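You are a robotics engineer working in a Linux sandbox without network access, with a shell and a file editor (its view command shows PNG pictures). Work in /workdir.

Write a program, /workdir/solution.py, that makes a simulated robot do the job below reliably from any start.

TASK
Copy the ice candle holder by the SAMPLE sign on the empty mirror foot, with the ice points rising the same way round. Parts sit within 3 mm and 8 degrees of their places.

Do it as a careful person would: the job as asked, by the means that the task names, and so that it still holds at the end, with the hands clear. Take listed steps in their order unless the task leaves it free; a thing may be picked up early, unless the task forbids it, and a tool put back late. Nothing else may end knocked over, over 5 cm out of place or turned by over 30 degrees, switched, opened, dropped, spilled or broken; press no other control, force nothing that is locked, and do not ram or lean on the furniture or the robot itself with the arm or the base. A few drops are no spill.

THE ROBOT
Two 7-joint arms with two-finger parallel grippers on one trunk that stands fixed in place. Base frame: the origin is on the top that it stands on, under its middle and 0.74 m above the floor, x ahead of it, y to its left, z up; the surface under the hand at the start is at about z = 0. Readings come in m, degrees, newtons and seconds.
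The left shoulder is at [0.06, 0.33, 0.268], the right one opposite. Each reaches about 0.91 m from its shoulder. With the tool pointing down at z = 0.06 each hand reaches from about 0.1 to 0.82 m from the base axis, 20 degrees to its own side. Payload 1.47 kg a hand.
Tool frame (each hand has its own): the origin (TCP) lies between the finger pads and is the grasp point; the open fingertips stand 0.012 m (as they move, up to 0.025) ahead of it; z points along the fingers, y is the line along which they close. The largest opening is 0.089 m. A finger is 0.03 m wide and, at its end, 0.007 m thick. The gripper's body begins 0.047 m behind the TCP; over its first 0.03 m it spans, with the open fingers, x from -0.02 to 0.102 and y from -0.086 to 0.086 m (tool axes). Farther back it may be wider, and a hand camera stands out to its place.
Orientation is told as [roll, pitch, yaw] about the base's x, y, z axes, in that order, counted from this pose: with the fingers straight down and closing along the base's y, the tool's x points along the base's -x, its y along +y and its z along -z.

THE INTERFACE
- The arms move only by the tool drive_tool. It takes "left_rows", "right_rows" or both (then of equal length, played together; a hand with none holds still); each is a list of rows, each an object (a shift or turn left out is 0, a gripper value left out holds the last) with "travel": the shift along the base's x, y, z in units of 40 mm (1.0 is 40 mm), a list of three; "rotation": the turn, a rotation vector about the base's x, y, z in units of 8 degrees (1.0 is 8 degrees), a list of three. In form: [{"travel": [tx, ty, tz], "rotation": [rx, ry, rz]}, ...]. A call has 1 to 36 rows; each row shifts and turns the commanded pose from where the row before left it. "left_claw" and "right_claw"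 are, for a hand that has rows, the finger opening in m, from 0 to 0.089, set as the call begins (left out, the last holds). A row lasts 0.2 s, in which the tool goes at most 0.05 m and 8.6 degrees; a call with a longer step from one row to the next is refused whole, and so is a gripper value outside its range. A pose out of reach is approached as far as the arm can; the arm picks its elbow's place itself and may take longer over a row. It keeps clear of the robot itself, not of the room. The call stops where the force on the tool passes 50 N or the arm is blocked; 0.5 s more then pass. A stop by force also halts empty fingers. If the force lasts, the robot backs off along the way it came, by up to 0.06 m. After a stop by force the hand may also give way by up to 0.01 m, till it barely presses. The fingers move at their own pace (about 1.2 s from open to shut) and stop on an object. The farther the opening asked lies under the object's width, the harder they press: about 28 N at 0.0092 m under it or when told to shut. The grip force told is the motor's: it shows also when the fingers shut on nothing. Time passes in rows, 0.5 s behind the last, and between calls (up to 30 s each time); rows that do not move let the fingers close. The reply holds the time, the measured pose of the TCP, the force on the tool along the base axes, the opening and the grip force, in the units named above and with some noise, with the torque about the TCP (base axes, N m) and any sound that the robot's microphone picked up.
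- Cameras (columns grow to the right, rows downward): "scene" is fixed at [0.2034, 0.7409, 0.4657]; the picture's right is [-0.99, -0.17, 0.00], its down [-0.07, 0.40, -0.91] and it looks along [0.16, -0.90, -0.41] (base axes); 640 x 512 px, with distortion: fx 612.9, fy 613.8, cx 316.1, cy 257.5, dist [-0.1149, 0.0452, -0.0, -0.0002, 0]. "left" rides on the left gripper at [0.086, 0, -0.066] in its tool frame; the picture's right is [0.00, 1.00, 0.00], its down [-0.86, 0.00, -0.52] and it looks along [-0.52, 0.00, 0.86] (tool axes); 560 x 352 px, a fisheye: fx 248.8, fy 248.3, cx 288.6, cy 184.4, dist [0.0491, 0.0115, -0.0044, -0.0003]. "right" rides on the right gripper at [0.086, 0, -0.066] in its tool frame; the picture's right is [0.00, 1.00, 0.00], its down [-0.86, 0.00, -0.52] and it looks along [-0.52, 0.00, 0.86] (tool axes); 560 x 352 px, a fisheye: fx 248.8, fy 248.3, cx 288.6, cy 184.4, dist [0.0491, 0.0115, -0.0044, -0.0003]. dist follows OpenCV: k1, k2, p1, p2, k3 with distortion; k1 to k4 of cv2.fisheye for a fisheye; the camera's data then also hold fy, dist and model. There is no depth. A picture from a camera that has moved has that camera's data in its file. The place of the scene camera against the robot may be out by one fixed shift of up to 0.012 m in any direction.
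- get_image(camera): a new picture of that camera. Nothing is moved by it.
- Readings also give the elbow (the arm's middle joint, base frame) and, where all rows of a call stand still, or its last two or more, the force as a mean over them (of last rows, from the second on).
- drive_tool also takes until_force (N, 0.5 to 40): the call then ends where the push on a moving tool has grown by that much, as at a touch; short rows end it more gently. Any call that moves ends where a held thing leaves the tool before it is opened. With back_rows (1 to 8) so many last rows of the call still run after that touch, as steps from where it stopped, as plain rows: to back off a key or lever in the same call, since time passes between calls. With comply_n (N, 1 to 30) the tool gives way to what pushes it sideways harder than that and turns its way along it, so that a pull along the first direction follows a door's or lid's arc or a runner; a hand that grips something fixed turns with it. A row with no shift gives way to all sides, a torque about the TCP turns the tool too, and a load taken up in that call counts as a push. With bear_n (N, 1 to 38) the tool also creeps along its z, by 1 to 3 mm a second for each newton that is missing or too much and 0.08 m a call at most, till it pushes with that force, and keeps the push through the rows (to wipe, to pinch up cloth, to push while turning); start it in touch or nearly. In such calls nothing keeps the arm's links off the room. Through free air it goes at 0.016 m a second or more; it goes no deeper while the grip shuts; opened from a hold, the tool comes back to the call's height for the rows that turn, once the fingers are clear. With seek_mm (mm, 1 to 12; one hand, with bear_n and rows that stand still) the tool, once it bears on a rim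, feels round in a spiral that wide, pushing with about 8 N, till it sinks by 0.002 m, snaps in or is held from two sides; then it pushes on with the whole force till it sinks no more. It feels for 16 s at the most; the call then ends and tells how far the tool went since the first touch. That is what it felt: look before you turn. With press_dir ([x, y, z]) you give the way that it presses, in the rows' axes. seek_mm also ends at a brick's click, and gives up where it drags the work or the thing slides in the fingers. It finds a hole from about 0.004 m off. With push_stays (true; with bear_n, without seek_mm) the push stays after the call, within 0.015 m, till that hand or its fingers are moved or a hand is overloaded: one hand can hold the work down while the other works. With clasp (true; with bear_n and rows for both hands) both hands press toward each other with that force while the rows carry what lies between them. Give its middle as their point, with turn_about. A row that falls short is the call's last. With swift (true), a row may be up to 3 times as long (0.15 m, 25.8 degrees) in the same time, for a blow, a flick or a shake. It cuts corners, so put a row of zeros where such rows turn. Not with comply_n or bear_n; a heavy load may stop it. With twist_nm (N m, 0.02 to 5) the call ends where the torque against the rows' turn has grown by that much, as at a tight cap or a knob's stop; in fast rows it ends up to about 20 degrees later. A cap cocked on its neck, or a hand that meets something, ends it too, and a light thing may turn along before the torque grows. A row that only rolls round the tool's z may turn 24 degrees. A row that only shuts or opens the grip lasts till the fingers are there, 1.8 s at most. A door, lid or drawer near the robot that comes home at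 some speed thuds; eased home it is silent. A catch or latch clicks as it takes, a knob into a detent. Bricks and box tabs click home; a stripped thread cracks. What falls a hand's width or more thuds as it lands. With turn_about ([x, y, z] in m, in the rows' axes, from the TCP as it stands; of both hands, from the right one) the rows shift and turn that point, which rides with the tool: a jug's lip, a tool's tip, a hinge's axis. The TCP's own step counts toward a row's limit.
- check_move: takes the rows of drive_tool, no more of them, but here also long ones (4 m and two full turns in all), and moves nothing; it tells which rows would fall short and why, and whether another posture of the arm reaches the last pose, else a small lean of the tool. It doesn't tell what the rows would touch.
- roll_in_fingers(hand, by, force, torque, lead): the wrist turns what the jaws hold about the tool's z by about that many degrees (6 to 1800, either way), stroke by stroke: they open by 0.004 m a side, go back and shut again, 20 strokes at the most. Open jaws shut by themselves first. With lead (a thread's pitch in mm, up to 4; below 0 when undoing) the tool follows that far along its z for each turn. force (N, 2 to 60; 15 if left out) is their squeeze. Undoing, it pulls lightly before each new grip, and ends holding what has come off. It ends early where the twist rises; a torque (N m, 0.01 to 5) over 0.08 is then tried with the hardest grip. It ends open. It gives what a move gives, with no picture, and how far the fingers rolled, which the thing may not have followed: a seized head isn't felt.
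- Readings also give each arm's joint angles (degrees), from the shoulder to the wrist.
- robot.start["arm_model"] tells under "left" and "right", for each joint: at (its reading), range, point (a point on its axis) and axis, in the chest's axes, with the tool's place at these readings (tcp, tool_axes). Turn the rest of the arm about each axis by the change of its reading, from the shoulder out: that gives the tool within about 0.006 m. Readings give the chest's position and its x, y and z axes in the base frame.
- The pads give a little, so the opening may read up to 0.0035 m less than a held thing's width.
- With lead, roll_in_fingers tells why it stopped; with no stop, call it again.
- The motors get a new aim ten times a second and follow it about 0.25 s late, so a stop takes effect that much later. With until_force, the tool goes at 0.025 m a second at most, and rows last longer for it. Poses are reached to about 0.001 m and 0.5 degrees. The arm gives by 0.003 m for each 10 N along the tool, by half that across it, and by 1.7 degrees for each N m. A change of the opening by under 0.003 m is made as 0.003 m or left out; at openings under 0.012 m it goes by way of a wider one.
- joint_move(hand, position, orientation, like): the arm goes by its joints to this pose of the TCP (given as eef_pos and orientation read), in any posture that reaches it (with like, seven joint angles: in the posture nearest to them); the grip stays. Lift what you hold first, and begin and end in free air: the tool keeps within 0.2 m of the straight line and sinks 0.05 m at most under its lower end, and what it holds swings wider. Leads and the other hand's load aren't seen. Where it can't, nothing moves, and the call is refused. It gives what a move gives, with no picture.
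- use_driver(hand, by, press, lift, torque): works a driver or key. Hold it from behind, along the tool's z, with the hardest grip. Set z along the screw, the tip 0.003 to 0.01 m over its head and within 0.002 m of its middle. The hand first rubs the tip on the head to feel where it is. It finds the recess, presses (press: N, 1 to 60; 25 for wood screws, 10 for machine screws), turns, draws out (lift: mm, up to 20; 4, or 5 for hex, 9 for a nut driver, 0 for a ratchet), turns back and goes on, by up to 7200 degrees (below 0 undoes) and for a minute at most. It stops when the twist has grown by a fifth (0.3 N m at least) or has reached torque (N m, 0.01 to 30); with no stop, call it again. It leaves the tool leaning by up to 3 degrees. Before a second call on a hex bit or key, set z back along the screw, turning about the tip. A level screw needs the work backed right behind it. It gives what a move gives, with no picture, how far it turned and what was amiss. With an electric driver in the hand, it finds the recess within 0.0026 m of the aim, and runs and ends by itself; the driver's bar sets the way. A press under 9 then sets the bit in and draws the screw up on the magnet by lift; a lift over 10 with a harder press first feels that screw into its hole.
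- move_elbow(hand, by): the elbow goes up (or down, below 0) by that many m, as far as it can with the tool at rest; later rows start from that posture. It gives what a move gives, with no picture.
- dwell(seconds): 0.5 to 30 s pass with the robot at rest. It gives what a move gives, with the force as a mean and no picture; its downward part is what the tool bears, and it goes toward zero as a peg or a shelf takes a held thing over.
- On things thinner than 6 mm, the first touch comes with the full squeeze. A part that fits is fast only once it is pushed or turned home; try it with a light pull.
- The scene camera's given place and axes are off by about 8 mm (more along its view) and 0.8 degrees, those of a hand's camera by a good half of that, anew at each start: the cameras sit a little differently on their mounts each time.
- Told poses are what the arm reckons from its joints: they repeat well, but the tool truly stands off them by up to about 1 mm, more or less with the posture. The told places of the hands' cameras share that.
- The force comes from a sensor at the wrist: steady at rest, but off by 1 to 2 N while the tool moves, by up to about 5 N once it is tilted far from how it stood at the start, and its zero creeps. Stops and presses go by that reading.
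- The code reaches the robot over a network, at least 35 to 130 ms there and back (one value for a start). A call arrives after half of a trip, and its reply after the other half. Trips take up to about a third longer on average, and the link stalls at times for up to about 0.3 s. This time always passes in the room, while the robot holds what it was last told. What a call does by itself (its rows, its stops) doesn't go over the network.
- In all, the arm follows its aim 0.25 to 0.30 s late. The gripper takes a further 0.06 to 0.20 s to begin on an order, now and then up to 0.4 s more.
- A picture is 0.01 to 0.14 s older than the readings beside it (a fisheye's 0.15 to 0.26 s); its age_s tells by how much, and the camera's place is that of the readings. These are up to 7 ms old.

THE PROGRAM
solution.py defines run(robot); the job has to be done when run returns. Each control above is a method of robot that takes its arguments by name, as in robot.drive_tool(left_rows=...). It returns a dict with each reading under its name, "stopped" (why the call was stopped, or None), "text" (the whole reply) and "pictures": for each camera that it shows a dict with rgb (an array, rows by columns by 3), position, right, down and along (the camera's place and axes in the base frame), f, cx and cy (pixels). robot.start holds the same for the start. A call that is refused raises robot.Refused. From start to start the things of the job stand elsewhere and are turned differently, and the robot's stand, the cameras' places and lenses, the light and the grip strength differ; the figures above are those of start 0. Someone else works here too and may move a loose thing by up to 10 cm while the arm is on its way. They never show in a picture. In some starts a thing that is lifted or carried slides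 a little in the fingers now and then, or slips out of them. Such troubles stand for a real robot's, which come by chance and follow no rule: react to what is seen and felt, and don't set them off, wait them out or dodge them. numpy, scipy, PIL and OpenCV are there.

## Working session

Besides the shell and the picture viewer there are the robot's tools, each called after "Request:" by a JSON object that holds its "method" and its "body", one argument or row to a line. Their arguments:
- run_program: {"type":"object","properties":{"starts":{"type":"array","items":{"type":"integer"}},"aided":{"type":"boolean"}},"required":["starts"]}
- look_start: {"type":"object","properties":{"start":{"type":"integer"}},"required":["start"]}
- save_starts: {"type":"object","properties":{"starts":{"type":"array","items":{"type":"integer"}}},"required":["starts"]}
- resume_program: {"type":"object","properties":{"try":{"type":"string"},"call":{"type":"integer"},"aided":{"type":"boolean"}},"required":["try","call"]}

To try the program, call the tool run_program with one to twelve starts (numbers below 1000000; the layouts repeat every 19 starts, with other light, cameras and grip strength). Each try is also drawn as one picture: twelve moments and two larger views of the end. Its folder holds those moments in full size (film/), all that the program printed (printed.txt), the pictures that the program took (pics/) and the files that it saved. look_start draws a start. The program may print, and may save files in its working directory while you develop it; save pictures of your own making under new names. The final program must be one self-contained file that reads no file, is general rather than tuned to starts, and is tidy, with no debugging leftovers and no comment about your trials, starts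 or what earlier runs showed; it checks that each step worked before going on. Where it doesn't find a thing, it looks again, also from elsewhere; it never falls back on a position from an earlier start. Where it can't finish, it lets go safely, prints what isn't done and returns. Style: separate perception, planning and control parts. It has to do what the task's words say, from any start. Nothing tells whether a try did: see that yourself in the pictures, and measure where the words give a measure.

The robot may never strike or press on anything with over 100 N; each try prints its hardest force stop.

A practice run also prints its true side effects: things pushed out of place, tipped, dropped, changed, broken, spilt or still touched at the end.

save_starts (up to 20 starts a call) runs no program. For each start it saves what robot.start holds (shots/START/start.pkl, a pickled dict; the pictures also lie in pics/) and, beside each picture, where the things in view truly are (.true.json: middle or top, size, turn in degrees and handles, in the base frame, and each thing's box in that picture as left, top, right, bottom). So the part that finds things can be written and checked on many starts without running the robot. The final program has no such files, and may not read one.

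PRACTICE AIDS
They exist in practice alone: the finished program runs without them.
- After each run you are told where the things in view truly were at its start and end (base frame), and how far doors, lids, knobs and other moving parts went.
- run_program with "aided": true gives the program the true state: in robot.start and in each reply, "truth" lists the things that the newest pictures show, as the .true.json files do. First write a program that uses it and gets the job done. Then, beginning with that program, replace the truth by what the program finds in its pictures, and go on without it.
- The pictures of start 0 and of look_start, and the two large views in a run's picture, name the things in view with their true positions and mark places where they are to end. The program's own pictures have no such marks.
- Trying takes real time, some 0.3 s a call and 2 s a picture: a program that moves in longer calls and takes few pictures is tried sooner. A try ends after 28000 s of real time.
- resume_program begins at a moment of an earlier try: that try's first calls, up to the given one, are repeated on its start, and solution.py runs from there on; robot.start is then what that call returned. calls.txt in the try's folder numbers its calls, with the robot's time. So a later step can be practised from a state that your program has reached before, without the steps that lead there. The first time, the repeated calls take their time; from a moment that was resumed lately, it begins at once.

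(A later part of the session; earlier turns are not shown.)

```bash
cd /workdir && wc -l src/* && cat src/10_models.py
```

```text
  360 src/10_models.py
  691 src/20_perception.py
  377 src/30_planning.py
  282 src/40_control.py
  140 src/50_job.py
 1850 total
"""Copy the sample ice candle holder onto the empty mirror foot.

The file has five parts: models (geometry of the parts and of the hand), perception,
planning, control, and the job that ties them together.
Lengths are in metres and angles in radians; a pose is a 4 x 4 matrix in the base frame.
"""
from collections import Counter
from contextlib import suppress
from dataclasses import dataclass, replace
from itertools import product

import cv2
import numpy as np
from scipy import ndimage
from scipy.optimize import least_squares
from scipy.spatial import cKDTree
from scipy.spatial.transform import Rotation

# ======================================================================================
# Models
# ======================================================================================

DEG = np.pi / 180
SIXTH = np.pi / 3
X, Y, Z = np.eye(3)
HANDS = ("left", "right")
SIDE = {"left": 1, "right": -1}
OTHER = {"left": "right", "right": "left"}

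BOARD_TOP = 0.008
RACK_SIZE = (0.17, 0.05, 0.015)
RACK_FLOOR = 0.004
RACK_POCKETS = (-0.06, 0.0, 0.06)
STAND_SIZE = (0.06, 0.06, 0.02)
SIGN_SIZE = (0.072, 0.032, 0.028)

POINT_WIDTH = 0.020
POINT_RADIUS = POINT_WIDTH / np.sqrt(3)
POINT_TIP = 0.012
POINT_LENGTHS = (0.042, 0.054, 0.066, 0.078, 0.090, 0.102)
POINT_COLOURS = ("clear", "teal") * 3

FOOT_RADIUS = 0.068
MIRROR_TOP = 0.0105
SOCKET_RING = 0.048
SOCKET_TOP = 0.0202
TUBE_TOP = 0.0245

CUP_HEIGHT = 0.061
PEG_LENGTH = 0.013
BOWL_RADIUS = 0.0228
BOWL_BORE = 0.0205
BOWL_BOTTOM = 0.0476
BOWL_FLOOR = 0.0505

LIGHT_RADIUS = 0.019
WAX_RADIUS = 0.018
LIGHT_BODY = 0.018
LIGHT_HEIGHT = 0.039

WIDEST = 0.089
TOOL_DOWN = np.diag([-1.0, 1.0, -1.0])
COLUMN_RADIUS = 0.066
UPPER_ARM = 0.298
FOREARM = 0.351
FOREARM_KINK = 12.75 * DEG
WRIST_BACK = 0.247
WRIST_OFFSET = 0.076
WRIST_RADIUS = 0.08


class Trouble(Exception):
    """A step did not work; the message tells why."""


def note(*values):
    pass


def unit(v):
    return v / (np.linalg.norm(v, axis=-1, keepdims=True) + 1e-12)


def wrap(angle, period=2 * np.pi):
    return (angle + period / 2) % period - period / 2


def turn(vector):
    return Rotation.from_rotvec(vector).as_matrix()


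def turn_vector(matrix):
    return Rotation.from_matrix(matrix).as_rotvec()


def turn_between(a, b):
    """The rotation vector of the shortest turn that takes direction a to direction b."""
    axis = np.cross(a, b)
    return unit(axis) * np.arctan2(np.linalg.norm(axis), a @ b)


def pose_of(position=(0, 0, 0), rotation=np.eye(3)):
    position, rotation = np.asarray(position, float), np.asarray(rotation, float)
    pose = np.zeros(np.broadcast_shapes(position.shape[:-1], rotation.shape[:-2]) + (4, 4))
    pose[..., :3, :3], pose[..., :3, 3], pose[..., 3, 3] = rotation, position, 1
    return pose


def upright(position, yaw=0.0):
    return pose_of(position, turn(yaw * Z))


def inverse(pose):
    return pose_of(-pose[:3, :3].T @ pose[:3, 3], pose[:3, :3].T)


def to_world(pose, points):
    return np.asarray(points) @ pose[:3, :3].T + pose[:3, 3]


def to_local(pose, points):
    return (np.asarray(points) - pose[:3, 3]) @ pose[:3, :3]


def shifted(pose, shift):
    return pose_of(pose[:3, 3] + shift, pose[:3, :3])


def nudged(pose, change, frame):
    """The pose after a shift and a turn (six numbers, or rows of six) given in a frame."""
    change = np.asarray(change, float)
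    return frame @ pose_of(change[..., :3], turn(change[..., 3:])) @ inverse(frame) @ pose


def yaw_of(pose):
    return np.arctan2(pose[1, 0], pose[0, 0])


def tilt_of(pose):
    return np.arccos(np.clip(pose[2, 2], -1, 1))


def flat_distance(a, b):
    return np.linalg.norm(np.asarray(a)[..., :2] - np.asarray(b)[..., :2], axis=-1)


def circle(radius, height, sides):
    """Corners of a regular polygon that has a flat facing along x."""
    angle = (np.arange(sides) - 0.5) * 2 * np.pi / sides
    return np.column_stack([radius * np.cos(angle), radius * np.sin(angle), np.full(sides, height)])


def pieces(start, end, step=0.006):
    """Cut segments of equal length into short ones: middles, half vectors, parent index."""
    count = max(1, round(np.linalg.norm(end[0] - start[0]) / step))
    share = ((np.arange(count) + 0.5) / count)[None, :, None]
    middle = start[:, None] * (1 - share) + end[:, None] * share
    parent = np.repeat(np.arange(len(start)), count)
    return middle.reshape(-1, 3), (end - start)[parent] / (2 * count), parent


SMOOTH, CREASE, RIDGE, BEHIND_GLASS = range(4)


@dataclass
class Edges:
    """Short pieces of a model's edges, each with the normals of the two faces at it.

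    A SMOOTH edge shows only as outline, a CREASE also as a step in shade, a RIDGE is a narrow rim
    that shows as a bright line, and an edge BEHIND_GLASS shows through its own body.
    """
    middle: np.ndarray
    half: np.ndarray
    normals: np.ndarray
    kind: np.ndarray

    @classmethod
    def between(cls, start, end, first, second, kind):
        middle, half, parent = pieces(start, end)
        return cls(middle, half, np.stack([first, second], 1)[parent], np.full(len(parent), kind))

    @classmethod
    def loop(cls, corners, kind, facing=Z):
        """A closed line on a surface that faces a given way."""
        normals = np.broadcast_to(facing, corners.shape)
        return cls.between(corners, np.roll(corners, -1, 0), normals, normals, kind)

    @classmethod
    def joined(cls, groups):
        return cls(*(np.concatenate(arrays) for arrays in zip(*(vars(g).values() for g in groups))))

    @classmethod
    def lathe(cls, profile, sides, rings=CREASE):
        """The edges of a convex body with this profile of (radius, height), bottom first."""
        corners = [circle(radius, height, sides) for radius, height in profile]
        along = np.roll(circle(1, 0, sides), -1, 0) - circle(1, 0, sides)
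        walls = [unit(np.cross(along, high - low)) for low, high in zip(corners, corners[1:])]
        faces = [np.tile(-Z, (sides, 1)), *walls, np.tile(Z, (sides, 1))]
        groups = [cls.between(ring, np.roll(ring, -1, 0), faces[i], faces[i + 1], rings)
                  for i, ring in enumerate(corners) if profile[i][0] > 0]
        groups += [cls.between(low, high, wall, np.roll(wall, 1, 0), CREASE if sides == 6 else SMOOTH)
                   for low, high, wall in zip(corners, corners[1:], walls)]
        return cls.joined(groups)


class Shape:
    """A body round its z axis, with its origin in the middle of its bottom.

    grip_band is the range of heights by which it can be held; hollow is the radius and floor of a recess.
    """

    def __init__(self, profile, sides, edges, grip_band=None, hollow=(0, np.inf)):
        self.radii, self.heights = np.array(profile).T
        self.sides, self.edges, self.grip_band, self.hollow = sides, edges, grip_band, hollow
        self.length, self.radius = self.heights[-1], self.radii.max()
        self.centre = Z * self.length / 2
        self.surface = self._surface()

    def _surface(self, step=0.003):
        outline = np.column_stack([np.r_[0, self.radii, 0], np.r_[0, self.heights, self.length]])
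        points = []
        for low, high in zip(outline, outline[1:]):
            for radius, height in np.linspace(low, high, int(np.linalg.norm(high - low) / step) + 1, False):
                ring = circle(radius, height, self.sides)
                points.append(ring)
                if self.sides == 6:
                    points.append(pieces(ring, np.roll(ring, -1, 0))[0])
        return np.vstack(points)

    def depth(self, points):
        """About how deep points (in the body's frame) lie inside it; below zero outside."""
        x, y, z = np.moveaxis(points, -1, 0)
        distance = np.hypot(x, y)
        if self.sides == 6:
            distance = distance * np.cos(wrap(np.arctan2(y, x), SIXTH)) / np.cos(SIXTH / 2)
        sideways = np.interp(z, self.heights, self.radii) - distance
        from_recess = np.maximum(distance - self.hollow[0], self.hollow[1] - z)
        return np.minimum(np.minimum(sideways, from_recess), np.minimum(z, self.length - z))


def point_shape(length):
    """A six-sided glass shaft with a blunt tip; the edges of its base are broken."""
    top, base = [(POINT_RADIUS, length - POINT_TIP), (0.0011, length)], circle(POINT_RADIUS, 0.0007, 6)
    edges = Edges.joined([Edges.lathe([(POINT_RADIUS, 0.0007), *top], 6),
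                          Edges.loop(base, BEHIND_GLASS, -unit((base + np.roll(base, -1, 0)) * [1, 1, 0]))])
    return Shape([(POINT_RADIUS, 0), *top], 6, edges, (0, length - POINT_TIP))


def cup_shape():
    """A glass stem on a peg under a metal bowl, whose wall mirrors its surroundings and gives no outline."""
    stem = [(0.010, PEG_LENGTH), (0.0132, 0.0225), (0.0132, 0.038), (0.009, BOWL_BOTTOM - 1e-4)]
    profile = [(0.006, 0), (0.006, PEG_LENGTH - 1e-4), *stem, (BOWL_RADIUS, BOWL_BOTTOM), (BOWL_RADIUS, CUP_HEIGHT)]
    lip = [(BOWL_RADIUS, CUP_HEIGHT - 0.0005), (BOWL_RADIUS, CUP_HEIGHT)]
    edges = Edges.joined([Edges.lathe(stem, 24, SMOOTH), Edges.lathe(lip, 40, SMOOTH),
                          Edges.loop(circle((BOWL_RADIUS + BOWL_BORE) / 2, CUP_HEIGHT, 40), RIDGE),
                          Edges.loop(circle(BOWL_BORE, BOWL_FLOOR, 40), CREASE),
                          Edges.loop(circle(BOWL_RADIUS, BOWL_BOTTOM, 40), CREASE, circle(1, 0, 40))])
    return Shape(profile, 32, edges, (BOWL_BOTTOM, CUP_HEIGHT), (BOWL_BORE, BOWL_FLOOR))


def light_shape():
    flame = [(0.002, LIGHT_BODY + 1e-4), (0.004, 0.027), (0, LIGHT_HEIGHT)]
    profile = [(LIGHT_RADIUS, 0), (LIGHT_RADIUS, LIGHT_BODY), *flame]
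    edges = Edges.lathe([(LIGHT_RADIUS, 0), (WAX_RADIUS, LIGHT_BODY)], 32)
    return Shape(profile, 32, edges, (0, LIGHT_BODY))


def socket_pose(index):
    """Where a seated ice point stands, in the foot's frame."""
    return upright(turn(index * SIXTH * Z) @ [SOCKET_RING, 0, MIRROR_TOP], index * SIXTH)


def foot_shape():
    rim = circle(0.012 / np.cos(SIXTH / 2), SOCKET_TOP - MIRROR_TOP, 6)
    loops = [to_world(socket_pose(i), rim) for i in range(6)]
    loops += [circle(0.0086, TUBE_TOP, 16), circle(0.0662, MIRROR_TOP, 60)]
    edges = Edges.joined([Edges.loop(corners, RIDGE) for corners in loops])
    profile = [(FOOT_RADIUS, 0), (FOOT_RADIUS, MIRROR_TOP), (0.061, SOCKET_TOP),
               (0.011, SOCKET_TOP + 1e-4), (0.010, TUBE_TOP)]
    return Shape(profile, 72, edges)


@dataclass(eq=False)
class Thing:
    """A thing of the job; its pose is None as long as its place is not known."""
    name: str
    shape: Shape
    colour: str
    pose: np.ndarray = None
    seat: np.ndarray = None
    seat_depth: float = 0.0
    seated: bool = False

    @property
    def centre(self):
        return to_world(self.pose, self.shape.centre)

    @property
    def surface(self):
        return to_world(self.pose, self.shape.surface)

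    @property
    def is_point(self):
        return self.shape.sides == 6


@dataclass
class Block:
    """A box that stands on the board or the table."""
    pose: np.ndarray
    size: tuple

    def covers(self, points, margin=0.0):
        flat = (np.asarray(points)[..., :2] - self.pose[:2, 3]) @ self.pose[:2, :2]
        return np.all(np.abs(flat) < np.array(self.size[:2]) / 2 + margin, axis=-1)

    @property
    def top_corners(self):
        signs = np.array([[1, 1, 2], [-1, 1, 2], [-1, -1, 2], [1, -1, 2]])
        return to_world(self.pose, signs * self.size / 2)

    @property
    def surface(self):
        axes = [np.linspace(-0.5, 0.5, int(side / 0.004) + 2) for side in self.size]
        grid = np.stack(np.meshgrid(*axes), -1).reshape(-1, 3)
        outer = (np.abs(grid[:, :2]).max(1) > 0.499) | (grid[:, 2] > 0.499)
        return to_world(self.pose, (grid[outer] + Z / 2) * self.size)


def finger_reach(opening):
    """How far the fingertips stand ahead of the TCP; they swing forward as they close."""
    return np.sqrt(0.055 ** 2 - (0.0355 - (WIDEST - opening) / 2) ** 2) - 0.030


def pad_frame(opening):
    """The middle of the pads' grip, in the tool frame."""
    return pose_of((finger_reach(opening) - 0.008) * Z)


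def hand_boxes(opening):
    """The hand as boxes (low corner, high corner) in the tool frame, the fingers first."""
    finger = np.array([[[-0.016, 0.000, -0.045], [0.016, 0.007, 0.000]],
                       [[-0.010, 0.000, -0.045], [0.010, 0.012, -0.008]],
                       [[-0.016, 0.000, -0.058], [0.016, 0.018, -0.038]],
                       [[-0.016, -0.008, -0.076], [0.016, 0.034, -0.052]],
                       [[-0.012, 0.000, -0.110], [0.012, 0.043, -0.066]]])
    finger = finger + [0, opening / 2, finger_reach(opening)]
    fingers = np.stack([finger, np.sort(finger * [1, -1, 1], axis=1)], 1).reshape(-1, 2, 3)
    body = [[[-0.022, -0.054, -0.077], [0.026, 0.054, -0.047]],
            [[-0.040, -0.054, -0.160], [0.040, 0.054, -0.072]],
            [[-0.058, -0.020, -0.125], [0.000, 0.020, -0.075]],
            [[0.070, -0.016, -0.100], [0.116, 0.016, -0.056]],
            [[0.030, -0.008, -0.130], [0.090, 0.008, -0.078]],
            [[-0.052, -0.056, -0.290], [0.052, 0.056, -0.150]]]
    return np.vstack([fingers, body])


FINGER_BOXES = 10
```

```bash
cd /workdir && sed -n 1,400p src/20_perception.py
```

```text
# ======================================================================================
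# Perception
# ======================================================================================

def ramp(value, low, high):
    return np.clip((value - low) / (high - low), 0, 1).astype(np.float32)


def sample(image, pixels):
    """Read an image between its pixels; zero outside."""
    flat = np.asarray(pixels, np.float32).reshape(-1, 2)
    padded = np.pad(flat, ((0, 256 - len(flat) % 256), (0, 0))).reshape(-1, 256, 2)
    values = cv2.remap(image, padded, None, cv2.INTER_LINEAR).reshape(-1, *image.shape[2:])
    return values[:len(flat)].reshape(pixels.shape[:-1] + image.shape[2:])


class Camera:
    """What is learnt of a hand camera: the error of its mount and its colour cast."""

    def __init__(self):
        self.correction = np.zeros(6)
        self.board_tint, self.wood_tint = np.array([-0.32, -0.035]), np.array([0.43, 0.06])
        self.mounts = []

    def steady_tool(self, told, tool):
        """The tool's pose from the camera's, which is told more finely."""
        self.mounts.append(inverse(told) @ tool)
        mounts = np.array(self.mounts)
        return told @ pose_of(np.median(mounts[:, :3, 3], axis=0),
                              Rotation.from_matrix(mounts[:, :3, :3]).mean().as_matrix())

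    def learn_tints(self, views):
        tints = np.vstack([view.tint[view.valid > 0][::7] for view in views])
        for _ in range(3):
            self.board_tint, self.wood_tint = (
                np.median(tints[np.abs(tints - tint).max(1) < 0.2], axis=0)
                for tint in (self.board_tint, self.wood_tint))
        for view in views:
            view.classify()


class View:
    """One picture of a hand camera, with its geometry and its colour classes."""

    def __init__(self, picture, camera, tool, opening):
        axes = Rotation.from_matrix(np.column_stack([picture[k] for k in ("right", "down", "along")]))
        self.told = pose_of(picture["position"], axes.as_matrix())
        self.camera, self.tool, self.opening = camera, camera.steady_tool(self.told, tool), opening
        self.focus = np.array([picture["f"], picture.get("fy", picture["f"])])
        self.middle = np.array([picture["cx"], picture["cy"]])
        self.bend = np.r_[np.asarray(picture["dist"], float)[3::-1], 1]
        self.rgb = cv2.GaussianBlur(np.asarray(picture["rgb"], np.float32), (0, 0), 0.6)
        red, green, blue = np.moveaxis(np.log(self.rgb + 4), -1, 0)
        self.tint = np.dstack([red - blue, green - (red + blue) / 2])
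        self.classify()

    def pose(self, correction=None):
        correction = self.camera.correction if correction is None else correction
        return self.told @ pose_of(correction[:3], turn(correction[3:]))

    @property
    def eye(self):
        return to_world(self.told, self.camera.correction[:3])

    def project(self, points, correction=None):
        local = to_local(self.pose(correction), points)
        off_axis = np.hypot(local[..., 0], local[..., 1]) + 1e-12
        angle = np.minimum(np.arctan2(off_axis, local[..., 2]), 1.6)
        scale = angle * np.polyval(self.bend, angle * angle) / off_axis
        return local[..., :2] * scale[..., None] * self.focus + self.middle

    def classify(self):
        """Soft masks by colour. Glass, mirror and white lie between the board's and the wood's tint."""
        board, wood = self.camera.board_tint, self.camera.wood_tint
        tint = self.tint - (board + wood) / 2
        warmth = tint[..., 0] / ((wood[0] - board[0]) / 2)
        green = cv2.GaussianBlur(tint[..., 1] - warmth * (wood[1] - board[1]) / 2, (0, 0), 0.7)
        teal, purple = ramp(green, 0.04, 0.16), ramp(-green, 0.06, 0.16)
        plain = 1 - np.maximum(teal, purple)
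        grey = ramp(-np.abs(warmth), -0.85, -0.5)
        solid = cv2.morphologyEx(np.maximum(grey, 1 - plain), cv2.MORPH_OPEN, np.ones((5, 5)))
        self.masks = {"solid": solid, "clear": solid * plain, "teal": teal, "purple": purple,
                      "wood": ramp(warmth, 0.0, 0.5) * plain, "board": ramp(-warmth, 0.3, 0.7) * plain}
        self.valid = self._valid()

    def _valid(self):
        """The pixels inside the lens's circle that the hand does not hide."""
        light = cv2.GaussianBlur(self.rgb.max(2), (0, 0), 1.5)
        labels, _ = ndimage.label(light < 14)
        corners = labels[[0, 0, -1, -1], [0, -1, 0, -1]]
        valid = np.uint8(~np.isin(labels, corners[corners > 0]))
        for box in hand_boxes(self.opening)[:FINGER_BOXES + 1]:
            points = np.array(list(product(*np.linspace(*box, 3).T)))
            cv2.fillConvexPoly(valid, cv2.convexHull(np.int32(self.project(to_world(self.tool, points)))), 0)
        return cv2.erode(valid, np.ones((7, 7)), borderValue=0).astype(np.float32)

    def sees(self, points):
        return sample(self.valid, self.project(points)) > 0.99

    def profiles(self, middle, half, offsets):
        """Colours across pieces of edges, averaged along each: places, normals, colours, in sight."""
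        place = self.project(middle)
        along = self.project(middle + half) - place
        normal = unit(along[:, ::-1] * [1, -1])
        across = place[:, None] + offsets[:, None] * normal[:, None]
        pixels = across[:, :, None] + np.linspace(-0.7, 0.7, 5)[:, None] * along[:, None, None]
        in_sight = sample(self.valid, across).min(1) > 0.99
        return place, normal, sample(self.rgb, pixels).mean(2), in_sight


def vote(views, points, names):
    """For each mask, the share of the views in which the points fall on it; and how many see them."""
    sums = np.zeros((len(names) + 1,) + points.shape[:-1], np.float32)
    for view in views:
        pixels = view.project(points).astype(np.float32)
        for total, mask in zip(sums, [view.masks[name] for name in names] + [1]):
            total += sample(mask * view.valid, pixels)
    return dict(zip(names, sums / np.maximum(sums[-1], 1))), sums[-1]


def best_peaks(response, offsets, reach):
    """In each row the offset and the height of the best peak; near ones are preferred."""
    left, middle, right = response[:, :-2], response[:, 1:-1], response[:, 2:]
    merit = middle * ((middle > left) & (middle >= right)) * np.exp(-(offsets[1:-1] / reach) ** 2)
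    at = np.arange(len(merit)), merit.argmax(1)
    bend = np.minimum(left[at] - 2 * middle[at] + right[at], -1e-9)
    between = np.clip((left[at] - right[at]) / (2 * bend), -1, 1) * (offsets[1] - offsets[0])
    return offsets[1:-1][at[1]] + between, middle[at] * (merit[at] > 0)


# ---- the board, and the cameras' mounts from its edges --------------------------------

CELL = 0.004
GRID = np.stack(np.meshgrid(np.arange(0.02, 0.70, CELL), np.arange(-0.58, 0.56, CELL),
                            np.arange(0.002, 0.13, CELL), indexing="ij"), -1)


def layer(height):
    return round((height - GRID[0, 0, 0, 2]) / CELL)


def find_board(views):
    share, seen = vote(views, GRID[:, :, layer(BOARD_TOP)], ["board"])
    labels, count = ndimage.label(ndimage.binary_opening((share["board"] > 0.5) & (seen > 1.5)))
    if not count:
        raise Trouble("the blue board is not in sight")
    cells = GRID[:, :, 0, :2][labels == np.bincount(labels[labels > 0]).argmax()]
    centre, size, angle = cv2.minAreaRect(np.float32(cells))
    return Block(upright([*centre, 0], angle * DEG), (*size, BOARD_TOP))


def calibrate(views, board):
    """Fit the cameras' mounts and the board so that its edges agree in all views."""
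    cameras = list(dict.fromkeys(view.camera for view in views))
    shares = [np.linspace(0.03, 0.97, int(board.size[i % 2] / 0.013))[:, None] for i in range(4)]

    def board_from(values):
        return Block(upright([*values[:2], 0], values[2]), (*values[3:5], BOARD_TOP))

    def outline(values):
        corners = board_from(values).top_corners
        sides = list(zip(corners, np.roll(corners, -1, 0) - corners, shares))
        return (np.vstack([start + way * share for start, way, share in sides]),
                np.vstack([unit(way) * 0.005 + 0 * share for _, way, share in sides]))

    def correction(values, view):
        return values[5:].reshape(-1, 6)[cameras.index(view.camera)]

    def sight(view, values, reach):
        offsets = np.arange(-reach - 3, reach + 3.1, 0.5)
        place, normal, colours, good = view.profiles(*outline(values), offsets)
        warmth = (colours[..., 0] - colours[..., 2]) / (colours.mean((1, 2))[:, None] + 10)
        shift, height = best_peaks(warmth[:, 4:-8] - warmth[:, 8:-4], offsets[6:-6], 2 * reach)
        found = place + shift[:, None] * normal
        good &= (height > 0.08) & (sample(view.masks["board"], found + 4 * normal) > 0.8)
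        good &= sample(view.masks["wood"], found - 4 * normal) > 0.8
        return good, found[good], normal[good]

    def errors(values, sights):
        middle = outline(values)[0]
        misses = [((view.project(middle[good], correction(values, view)) - found) * normal).sum(1)
                  for view, (good, found, normal) in zip(views, sights)]
        return np.concatenate(misses + [values[5:] / 0.03])

    values = np.r_[board.pose[:2, 3], yaw_of(board.pose), board.size[:2],
                   np.ravel([camera.correction for camera in cameras])]
    for reach in (14, 7, 3, 2):
        sights = [sight(view, values, reach) for view in views]
        values = least_squares(errors, values, args=(sights,), loss="cauchy", f_scale=reach / 5, x_scale=1e-3).x
        for view in views:
            view.camera.correction = correction(values, view)
    misses = errors(values, sights)
    if len(misses) < 20 * len(views) or np.median(np.abs(misses)) > 0.6:
        raise Trouble("the pictures of the board do not agree")
    for view in views:
        view.classify()
    return board_from(values)


# ---- fitting a model to the pictures ---------------------------------------------------

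def hidden(points, eye, bodies):
    """Which points have one of the bodies (shape, pose) between them and the eye."""
    rays = points[:, None] + np.r_[0.003:0.03:0.0015, 0.03:0.16:0.004][:, None] * unit(eye - points)[:, None]
    covered = np.zeros(len(points), bool)
    for shape, pose, margin in bodies:
        covered |= (shape.depth(to_local(pose, rays)) > -margin).any(1)
    return covered


def sight_edges(view, shape, pose, reach, screens):
    """Look across a model's edges for their images: model points, places, normals, weights."""
    edges = shape.edges
    facing = np.einsum("nfk,nk->nf", edges.normals, unit(to_local(pose, view.eye) - edges.middle))
    outline = (facing.min(1) <= 0) & (facing.max(1) > 0)
    shown = outline | ((facing.min(1) > 0.2) & (edges.kind != SMOOTH))
    bodies = [(thing.shape, thing.pose, 0.0015) for thing in screens]
    if BEHIND_GLASS not in edges.kind:
        bodies.append((shape, pose, -0.0005))
    shown[shown] = ~hidden(to_world(pose, edges.middle[shown]), view.eye, bodies)
    middle, half = to_world(pose, edges.middle[shown]), edges.half[shown] @ pose[:3, :3].T
    distance = np.linalg.norm(to_world(pose, shape.centre) - view.eye)
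    wide = int(np.clip(round(2 * 0.0022 * view.focus[0] / distance), 4, 9))
    offsets = np.arange(-2 * reach - wide - 1, 2 * reach + wide + 2) / 2
    place, normal, colours, good = view.profiles(middle, half, offsets)
    colours = colours / (colours.mean((1, 2), keepdims=True) + 10)
    red, green, blue = np.moveaxis(colours, -1, 0)
    light = colours.mean(2)
    channels = np.dstack([light, 1.5 * (red - blue), 1.5 * (green - (red + blue) / 2)])

    def moved(values, by):
        return values[:, wide + by:values.shape[1] - wide + by]

    step = np.linalg.norm(moved(channels, 2) - moved(channels, -2), axis=2)
    broad = ndimage.gaussian_filter1d(light, wide / 4, axis=1)
    rise, fall = moved(broad, 0) - moved(broad, -wide), moved(broad, 0) - moved(broad, wide)
    ridge = np.sqrt(np.maximum(rise, 0) * np.maximum(fall, 0))
    is_ridge = edges.kind[shown] == RIDGE
    shift, height = best_peaks(np.where(is_ridge[:, None], ridge, step), offsets[wide:-wide], reach)
    weight = ramp(height, 0.03, 0.15) * np.where(outline[shown] | is_ridge, 1, 0.5)
    return edges.middle[shown][good], (place + shift[:, None] * normal)[good], normal[good], weight[good]


@dataclass
class Fit:
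    pose: np.ndarray
    agreement: float
    spread: np.ndarray


def fit_edges(shape, pose, views, leeway, frame=None, screens=(), reaches=(4, 3, 2, 2)):
    """Move a model until its edges lie on those in the pictures.

    leeway tells how far the pose may be off along and about the axes of the frame.
    """
    frame = pose_of(pose[:3, 3]) if frame is None else frame
    stiffness = np.diag(1 / (np.asarray(leeway) + 1e-6) ** 2)
    change, probes = np.zeros(6), np.vstack([np.zeros(6), 1e-5 * np.eye(6)])
    for reach in reaches:
        poses = nudged(pose, change + probes, frame)
        rows, weights = [], []
        for view in views:
            points, found, normal, weight = sight_edges(view, shape, poses[0], reach, screens)
            placed = np.stack([to_world(each, points) for each in poses])
            rows.append(((view.project(placed) - found) * normal).sum(2).T)
            weights.append(weight)
        rows, weights = np.vstack(rows), np.concatenate(weights)
        miss, slope, step = rows[:, 0], (rows[:, 1:] - rows[:, :1]) / 1e-5, np.zeros(6)
        for _ in range(8):
            trust = weights / (1 + ((miss + slope @ step) / (0.3 * reach)) ** 2)
            firmness = slope.T @ (trust[:, None] * slope) + stiffness
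            step = -np.linalg.solve(firmness, slope.T @ (trust * miss) + stiffness @ change)
        change += step
    agreement = np.sum(weights * (np.abs(miss + slope @ step) < 0.8)) / max(len(weights), 20)
    return Fit(nudged(pose, change, frame), agreement, np.sqrt(np.diag(np.linalg.inv(firmness))))


def outline_scores(thing, poses, views):
    """For each pose, how well the outline parts the thing's colour from the rest (up to 1).

    The ends of a point tell its length and count double; its glassy base fades into the ground.
    """
    edges, total, count = thing.shape.edges, np.zeros(len(poses)), np.zeros(len(poses))
    outward = edges.normals.sum(1)
    lever = np.einsum("nfk,nk->nf", edges.normals, edges.middle)
    for view in views:
        eyes = np.einsum("pkj,pk->pj", poses[:, :3, :3], view.eye - poses[:, :3, 3])
        facing = np.einsum("nfk,pk->pnf", edges.normals, eyes, optimize=True) > lever
        which, edge = np.nonzero(facing[..., 0] != facing[..., 1])
        middle, half, out = (np.einsum("njk,nk->nj", poses[which, :3, :3], vectors[edge])
                             for vectors in (edges.middle, edges.half, outward))
        middle += poses[which, :3, 3]
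        ray = middle - view.eye
        across = np.cross(unit(ray), half)
        weight = np.linalg.norm(across, axis=1)
        gap = 2.0 * np.linalg.norm(ray, axis=1) / view.focus[0] * np.sign((across * out).sum(1))
        across = unit(across) * gap[:, None]
        pixels = view.project(np.stack([middle - across, middle + across]))
        weight *= sample(view.valid, pixels).min(0)
        if thing.is_point:
            weight *= np.where(poses[which, 2, 2] > 0.7, ramp(edges.middle[edge, 2], 0.006, 0.022), 1)
            weight *= np.where(np.abs(edges.normals[edge, :, 2]).max(1) > 0.1, 2, 1)
        inside, outside = sample(view.masks["solid" if thing.colour == "purple" else thing.colour], pixels)
        total += np.bincount(which, weight * (inside - outside), len(poses))
        count += np.bincount(which, weight, len(poses))
    return total / np.maximum(count, 0.03)


def climb(thing, pose, views, leeway, frame=None, rounds=7):
    """Search round a pose for the one whose outline fits best: that pose and its score."""
    frame = pose_of(to_world(pose, thing.shape.centre), pose[:3, :3]) if frame is None else frame
    random = np.random.default_rng(0)
    mean, spread = np.zeros(6), np.asarray(leeway, float)
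    best = mean
    for _ in range(rounds):
        changes = np.vstack([best, mean, mean + spread * random.normal(size=(46, 6))])
        scores = outline_scores(thing, nudged(pose, changes, frame), views)
        elite = changes[np.argsort(-scores)[:8]]
        best, mean, spread = elite[0], elite.mean(0), 0.35 * spread + 0.6 * elite.std(0)
    return nudged(pose, best, frame), scores.max()


def nearest_views(views, point, count):
    seeing = [view for view in views if view.sees(point[None])[0]]
    return sorted(seeing, key=lambda view: np.linalg.norm(view.eye - point))[:count]


def fit_foot(foot, pose, views, screens=(), any_yaw=False):
    """Fit a foot to its bright rims, trying all turns of it if asked to."""
    leeway = (0.004, 0.004, 0.001, 0, 0, 0.1)
    if any_yaw:
        starts = [pose @ upright((0, 0, 0), yaw) for yaw in np.arange(-25, 35, 10) * DEG]
        fits = [fit_edges(foot.shape, start, views, leeway, None, screens, (6, 4, 3)) for start in starts]
        pose = max(fits, key=lambda fit: fit.agreement).pose
    return fit_edges(foot.shape, pose, views, leeway, None, screens)


# ---- finding things in the whole scene -------------------------------------------------

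class Hull:
    """The room above the table, carved by several views: where do all of them show a colour?"""

    def __init__(self, views):
        self.views = views
        self.share, self.seen = vote(views, GRID, ["solid", "clear", "teal", "purple", "wood"])
        for share in self.share.values():
            share *= self.seen > 1.9

    def read(self, name, points):
        index = np.rint((points - GRID[0, 0, 0]) / CELL).astype(int)
        return self.share[name][tuple(np.moveaxis(np.clip(index, 0, np.array(GRID.shape[:3]) - 1), -1, 0))]


def match_block(evidence, size):
    """The place where a box of this size covers most of the evidence and leaves least round it."""
    reach = np.arange(-26, 27) * CELL
    cells = np.stack(np.meshgrid(reach, reach, indexing="ij"), -1)
    best = (-np.inf, None)
    for yaw in np.arange(0, 180, 2) * DEG:
        outside = (np.abs(cells @ turn(yaw * Z)[:2, :2]) - np.array(size[:2]) / 2).max(-1)
        inner = ramp(-outside, -CELL / 2, CELL / 2)
        kernel = (2 * inner - ramp(-outside, -0.010, -0.006)) / inner.sum()
        score = cv2.resize(cv2.filter2D(evidence, -1, kernel), None, fx=4, fy=4, interpolation=cv2.INTER_CUBIC)
        if score.max() > best[0]:
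            at = (np.array(np.unravel_index(score.argmax(), score.shape)) - 1.5) / 4
            best = (score.max(), Block(upright([*(GRID[0, 0, 0, :2] + at * CELL), BOARD_TOP], yaw), size))
    return best[1] if best[0] > 0.35 else None


def find_discs(hull, free):
    """The middles of the two mirror feet; the one that carries more comes last."""
    reach = np.arange(-22, 23) * CELL
    radius = np.hypot(*np.meshgrid(reach, reach))
    inner, outer = radius < FOOT_RADIUS, (radius > FOOT_RADIUS + CELL) & (radius < FOOT_RADIUS + 4 * CELL)
    score = cv2.filter2D(hull.share["solid"][:, :, layer(BOARD_TOP + MIRROR_TOP)] * free, -1,
                         inner / inner.sum() - outer / outer.sum())
    discs = []
    for _ in range(2):
        if score.max() < 0.5:
            raise Trouble("the two mirror feet are not both in sight")
        centre = np.r_[GRID[:, :, 0, :2][np.unravel_index(score.argmax(), score.shape)], BOARD_TOP]
        distance = flat_distance(GRID[:, :, 0], centre)
        discs.append((np.sum(hull.share["teal"][distance < FOOT_RADIUS] > 0.6), centre))
        score[distance < 1.8 * FOOT_RADIUS] = 0
    return [centre for _, centre in sorted(discs, key=lambda disc: disc[0])]


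def read_sample(hull, centre, points):
    """How the sample is built: the bearing of its shortest point and the way round (+1 or -1)."""
    bearings = np.arange(0, 360, 2) * DEG
    views, best = nearest_views(hull.views, centre + 0.06 * Z, 8), {}
    for way in (1, -1):
        scores = sum(outline_scores(point, np.array([upright(centre, bearing) @ socket_pose(way * rank)
                                                     for bearing in bearings]), views)
                     for rank, point in enumerate(points))
        best[way] = (scores.max(), bearings[scores.argmax()])
    way = max(best, key=best.get)
    if best[way][0] < 1.08 * best[-way][0]:
        raise Trouble("the order of the sample's points is not clear")
    return best[way][1], way
```

```bash
cd /workdir && sed -n 400,700p src/20_perception.py
```

```text
    return best[way][1], way


def resting_poses(thing):
    """The ways in which a thing can rest on level ground, with its middle over the origin."""
    shape = thing.shape
    lean = np.pi / 2 - np.arctan2(shape.radius - shape.radii[0], shape.heights[shape.radii.argmax()] + 1e-9)
    turns = [np.eye(3)] + [turn(yaw * Z) @ turn(lean * Y) for yaw in np.arange(0, 360, 15) * DEG]
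    if not thing.is_point:
        turns.append(turn(np.pi * Y))
    poses = []
    for rotation in turns:
        middle = rotation @ shape.centre
        poses.append(pose_of([-middle[0], -middle[1], -(shape.surface @ rotation[2]).min()], rotation))
    return poses


def guess_poses(hull, thing, places, count=7):
    """The resting poses over the given places at which a thing fills the carved room best."""
    shape, random = thing.shape, np.random.default_rng(0)
    reach = shape.radius + 0.012
    cloud = random.uniform([-reach, -reach, -0.012], [reach, reach, shape.length + 0.012], (4000, 3))
    depth = shape.depth(cloud)
    inner, shell = cloud[depth > 0.001][:80], cloud[(depth < -0.004) & (depth > -0.011)][:120]
    guesses = []
    for pose in resting_poses(thing):
        around = to_world(pose, shell)
        inside, around = places[:, None] + to_world(pose, inner), places[:, None] + around[around[:, 2] > 0.002]
        if thing.colour == "purple":
            score = hull.read("solid", inside).mean(1) - hull.read("solid", around).mean(1)
            score *= ramp(hull.read("purple", inside).mean(1), 0.03, 0.15)
        else:
            score = (hull.read(thing.colour, inside) ** 2).mean(1) - (hull.read(thing.colour, around) ** 2).mean(1)
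        guesses += [(score[i], shifted(pose, places[i])) for i in np.argsort(-score)[:40] if score[i] > 0.15]
    chosen = []
    for _, pose in sorted(guesses, key=lambda guess: -guess[0]):
        if all(np.linalg.norm(to_world(pose, shape.centre) - to_world(other, shape.centre)) > 0.02
               or pose[:3, 2] @ other[:3, 2] < 0.3 for other in chosen):
            chosen.append(pose)
            if len(chosen) == count:
                break
    return chosen


STANDING = np.array([0.003, 0.003, 0, 0, 0, 0.3])
ANY_WAY = np.array([0.002, 0.002, 0.003, 0.08, 0.08, 0.1])
LEAST_MERIT = 0.65
SURE_MERIT = 3.0


def stands(pose):
    return tilt_of(pose) < 4 * DEG


def fit_resting(thing, pose, views, screens=()):
    """Fit a resting part by its edges; one that stands keeps its height and stays upright."""
    frame = pose_of(to_world(pose, thing.shape.centre), pose[:3, :3])
    leeway = (0.002, 0.002, 0.0002, 0, 0, 0.2) if stands(pose) else (0.002, 0.002, 0.002, 0.05, 0.05, 0.1)
    return fit_edges(thing.shape, pose, views, leeway, frame, screens)


def settle_guess(thing, guess, views):
    """The merit of a rough pose, and the thing in it once refined; upright unless a lean fits better."""
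    views = nearest_views(views, to_world(guess, thing.shape.centre), 7)
    pose, score = climb(thing, guess, views, STANDING if stands(guess) else ANY_WAY)
    if stands(guess):
        leaning, leaning_score = climb(thing, pose, views, ANY_WAY * [1, 1, 1, 2, 2, 1])
        if leaning_score > score + 0.12 and tilt_of(leaning) > 8 * DEG:
            pose, score = leaning, leaning_score
    fit = fit_resting(thing, pose, views)
    note("option", replace(thing, pose=fit.pose), score, fit.agreement)
    return score + fit.agreement, replace(thing, pose=fit.pose)


def overlap(thing, other):
    """Whether the axis of one thing runs through the other."""
    if thing.pose is None or other.pose is None or flat_distance(thing.centre, other.centre) > 0.12:
        return False
    axis = to_world(thing.pose, np.linspace(0.003, thing.shape.length - 0.003, 20)[:, None] * Z)
    return other.shape.depth(to_local(other.pose, axis)).max() > 0


def shows_none(view, points, mask):
    """Whether a view has a good sight of the points and shows something else there."""
    seen = view.sees(points)
    return seen.mean() > 0.8 and sample(mask, view.project(points[seen])).mean() < 0.25


class Scene:
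    """All that is known of the things on the table."""

    def __init__(self, columns):
        self.columns = columns
        self.points = [Thing(f"{round(1000 * length)} mm {colour} ice point", point_shape(length), colour,
                             seat_depth=SOCKET_TOP - MIRROR_TOP)
                       for length, colour in zip(POINT_LENGTHS, POINT_COLOURS)]
        cup_seat = pose_of((TUBE_TOP - PEG_LENGTH) * Z)
        self.cup = Thing("candle cup", cup_shape(), "clear", seat=cup_seat, seat_depth=PEG_LENGTH)
        self.light = Thing("tea light", light_shape(), "purple", seat=shifted(cup_seat, BOWL_FLOOR * Z),
                           seat_depth=CUP_HEIGHT - BOWL_FLOOR)
        self.parts = [*self.points, self.cup, self.light]
        self.foot = Thing("mirror foot", foot_shape(), "clear")
        self.board = self.sample = self.sign = self.stand = None
        self.racks, self.sample_parts = [], []

    @property
    def seated(self):
        return [part for part in self.parts if part.seated]

    def off_robot(self, points):
        return np.all([flat_distance(points, column) > COLUMN_RADIUS + 0.008 for column in self.columns], axis=0)

    def ground(self, points):
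        """The height of the table or the board under the points."""
        return BOARD_TOP * self.board.covers(points)

    def update(self, views):
        """Find everything anew in views from all round the table."""
        self.board = calibrate(views, find_board(views))
        hull = Hull(views)
        self.find_feet(hull)
        self.find_blocks(hull)
        self.find_parts(hull)

    def find_feet(self, hull):
        """Find the sample and the foot to build on, and give each point its socket."""
        discs = find_discs(hull, self.off_robot(GRID[:, :, 0]))
        if self.sample is not None:
            discs.sort(key=lambda disc: -flat_distance(disc, self.sample[:3, 3]))
        centre, sample_centre = discs
        views = nearest_views(hull.views, centre, 8)
        fit = fit_foot(self.foot, upright(centre), views, any_yaw=True)
        note("survey foot", fit.agreement)
        if fit.agreement < 0.1:
            raise Trouble("the sockets of the foot are not to be made out")
        bearing, way = read_sample(hull, sample_centre, self.points)
        self.sample = upright(sample_centre, bearing)
        standing = [point for point in self.points if point.seated]
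        wanted = yaw_of(self.foot.pose) if standing else bearing
        poses = np.array([fit.pose @ upright((0, 0, 0), k * SIXTH) for k in range(6)])
        merit = np.array([0.2 * (abs(wrap(yaw_of(pose) - wanted)) <= SIXTH / 2) for pose in poses])
        merit += sum(outline_scores(point, poses @ point.seat, views) for point in standing)
        self.move_foot(poses[merit.argmax()])
        if not standing:
            for rank, point in enumerate(self.points):
                point.seat = socket_pose(way * rank)
        self.sample_parts = [Thing("sample", part.shape, part.colour, self.sample @ part.seat)
                             for part in self.parts] + [Thing("sample", self.foot.shape, "clear", self.sample)]

    def find_blocks(self, hull):
        """Find the two racks, the cup's stand and the sign."""
        cells = GRID[:, :, 0]
        to_sample = flat_distance(cells, self.sample[:3, 3])
        free = self.board.covers(cells, -0.008)
        free &= np.minimum(flat_distance(cells, self.foot.centre), to_sample) > FOOT_RADIUS + CELL
        blocks = []
        for size in (RACK_SIZE, RACK_SIZE, STAND_SIZE):
            wood = hull.share["wood"][:, :, layer(BOARD_TOP + size[2])]
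            blocks.append(match_block(ramp(wood, 0.5, 0.9) * free, size))
            if blocks[-1]:
                free &= ~blocks[-1].covers(cells, CELL)
        self.racks, self.stand = [rack for rack in blocks[:2] if rack], blocks[2]
        white = ramp(hull.share["clear"][:, :, layer(BOARD_TOP + 0.002)], 0.6, 0.95)
        self.sign = match_block(white * (free & (to_sample < 0.2)), SIGN_SIZE)

    def resting_places(self, hull, thing):
        """Spots on the ground, on a rack or on the foot over which something unexplained shows."""
        cells = GRID[:, :, 0]
        name, least = ("purple", 0.2) if thing.colour == "purple" else (thing.colour, 0.6)
        likely = (hull.share[name][:, :, :layer(0.06)] > least).sum(2) >= 2
        likely &= self.off_robot(cells) & (flat_distance(cells, self.sample[:3, 3]) > FOOT_RADIUS)
        if self.sign:
            likely &= ~self.sign.covers(cells, CELL)
        places = cells[likely]
        places[:, 2] = self.ground(places)
        places[flat_distance(places, self.foot.centre) < FOOT_RADIUS, 2] = BOARD_TOP + SOCKET_TOP
        for rack in self.racks:
            places[rack.covers(places), 2] = BOARD_TOP + RACK_SIZE[2]
            for pocket in to_world(rack.pose, np.outer(RACK_POCKETS, X)):
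                places[flat_distance(places, pocket) < 0.011, 2] = BOARD_TOP + RACK_FLOOR
        if self.stand:
            places[self.stand.covers(places), 2] = BOARD_TOP + STAND_SIZE[2]
            if thing is self.cup:
                places[flat_distance(places, self.stand.pose[:3, 3]) < 0.008, 2] -= PEG_LENGTH
        return places

    def sightings(self, hull, part):
        """Where a part may be: in its seat, somewhere else or out of sight; each with its merit."""
        in_seat = replace(part, pose=self.seat_pose(part), seated=True)
        shown = self.shows_seated(part, nearest_views(hull.views, in_seat.centre, 7))
        if shown and part.seated:
            return [(SURE_MERIT, in_seat), (0, replace(part, pose=None))]
        loose = replace(part, pose=None, seated=False)
        guesses = guess_poses(hull, loose, self.resting_places(hull, part))
        fallback = (LEAST_MERIT + 0.3, in_seat) if shown or part.seated else (LEAST_MERIT, loose)
        return [settle_guess(loose, guess, hull.views) for guess in guesses] + [fallback]

    def find_parts(self, hull):
        """Of all sets of sightings in which no two parts overlap, take the one of most merit."""
        sets = [(0.0, [])]
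        for part in self.parts:
            sightings = self.sightings(hull, part)
            sets = [(total + merit, chosen + [seen]) for total, chosen in sets for merit, seen in sightings
                    if not any(overlap(seen, other) for other in chosen + self.sample_parts)]
            sets = sorted(sets, key=lambda each: -each[0])[:60]
        for part, seen in zip(self.parts, sets[0][1]):
            part.pose, part.seated = seen.pose, seen.seated

    def watch(self, view):
        """Make sure that the things in sight are still where they were."""
        things = [(thing.name, thing.surface[::5], view.masks["solid"])
                  for thing in (*self.parts, self.foot, self.sample_parts[-1]) if thing.pose is not None]
        things += [("rack, stand or sign", block.surface[::5], 1 - view.masks["board"]) for block in self.blocks]
        for name, points, mask in things:
            if np.linalg.norm(points[0] - view.eye) < 0.4 and shows_none(view, points, mask):
                raise Trouble(f"the {name} is no longer where it was")

    def follow_foot(self, views, load=()):
        """Refine the foot's pose from close views."""
        fit = fit_foot(self.foot, self.foot.pose, views, [*self.others(), *load])
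        note("foot", (fit.pose - self.foot.pose)[:3, 3] * 1000, yaw_of(inverse(self.foot.pose) @ fit.pose) / DEG, fit.agreement)
        if fit.agreement < 0.2:
            raise Trouble("the mirror foot is no longer where it was")
        self.move_foot(fit.pose)

    def shows_seated(self, part, views):
        """Whether views from several sides show a part in its seat."""
        seat = self.seat_pose(part)
        screens = [other for other in self.seated if other is not part]
        fit = fit_edges(part.shape, seat, views, (0.001, 0.001, 0.002, 0.02, 0.02, 0.03), None, screens)
        off = to_world(fit.pose, part.shape.centre) - to_world(seat, part.shape.centre)
        merit = fit.agreement + outline_scores(part, fit.pose[None], views)[0]
        note("seated?", part, merit, off * 1000, tilt_of(fit.pose) / DEG)
        return merit > 0.38 and np.all(np.abs(off) < (0.003, 0.003, 0.005)) and tilt_of(fit.pose) < 8 * DEG

    def seat_pose(self, part):
        return self.foot.pose @ part.seat

    def move_foot(self, pose):
        self.foot.pose = pose
        for part in self.seated:
            part.pose = self.seat_pose(part)

    @property
    def blocks(self):
        return [block for block in (*self.racks, self.stand, self.sign) if block]

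    def others(self, *without):
        return [part for part in self.parts + self.sample_parts if part not in without and part.pose is not None]

    def obstacles(self, *without):
        """Points on all surfaces above the ground, the named parts aside."""
        clouds = [thing.surface for thing in (*self.others(*without), self.foot, *self.blocks)]
        corners = self.board.top_corners
        return np.vstack(clouds + [np.linspace(a, b, 200) for a, b in zip(corners, np.roll(corners, 1, 0))])


def locate_closely(part, views, screens):
    """A resting part's pose from close views, turned about its axis as nearly as before as its shape allows."""
    pose, score = climb(part, part.pose, views, STANDING if stands(part.pose) else ANY_WAY / 2)
    starts = [pose @ upright((0, 0, 0), yaw) for yaw in (np.arange(4) * 15 * DEG if part.is_point else [0])]
    fit = max((fit_resting(part, start, views, screens) for start in starts), key=lambda fit: fit.agreement)
    note("close", score, fit.agreement, replace(part, pose=fit.pose), "up", fit.pose[2, :3])
    if score < 0.2 or fit.agreement < 0.25:
        raise Trouble(f"the {part.name} is no longer where it was")
    spin = yaw_of(inverse(part.pose) @ fit.pose)
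    return fit.pose @ upright((0, 0, 0), wrap(spin, SIXTH) * part.is_point - spin)


def fit_in_hand(shape, held, view, reaches=(2, 2)):
    """Refine a pose in the tool frame; its merit comes first and is told mostly by the edges that a slip would move."""
    frame = view.tool @ pad_frame(view.opening)
    pose = fit_edges(shape, view.tool @ held, [view], (0.0004, 0.001, 0.0004, 0.005, 0.01, 0.005), frame, (), reaches).pose
    points, found, normal, weight = sight_edges(view, shape, pose, 2, ())
    miss = ((view.project(to_world(pose, points)) - found) * normal).sum(1)
    share = 0.15 + normal[:, 1] ** 2
    return np.sum(share * ramp(weight, 0, 0.15) * np.exp(-miss ** 2)) / (share.sum() + 1), inverse(view.tool) @ pose


def locate_in_hand(part, held, view):
    """A part's pose in the tool frame; between the pads it can only slide down along them and pivot."""
    down = -view.tool[2, :3] * [1, 0, 1]
    changes = [[*(slide * down), 0, pivot, 0] for slide in np.arange(-0.002, 0.019, 0.002)
               for pivot in np.arange(-18, 19, 3) * DEG]
    rough = [fit_in_hand(part.shape, start, view, (3,)) for start in nudged(held, changes, pad_frame(view.opening))]
    kept = fit_in_hand(part.shape, held, view)
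    fits = [fit_in_hand(part.shape, start, view) for _, start in sorted(rough, key=lambda fit: -fit[0])[:8]]
    merit, now = max([kept, *fits], key=lambda fit: fit[0] + 0.12 * (fit is kept))
    note("in hand", (now - held)[:3, 3] * 1000, turn_vector(now[:3, :3] @ held[:3, :3].T) / DEG, kept[0], max(f[0] for f in fits), view.opening, replace(part, pose=view.tool @ now))
    return now
```

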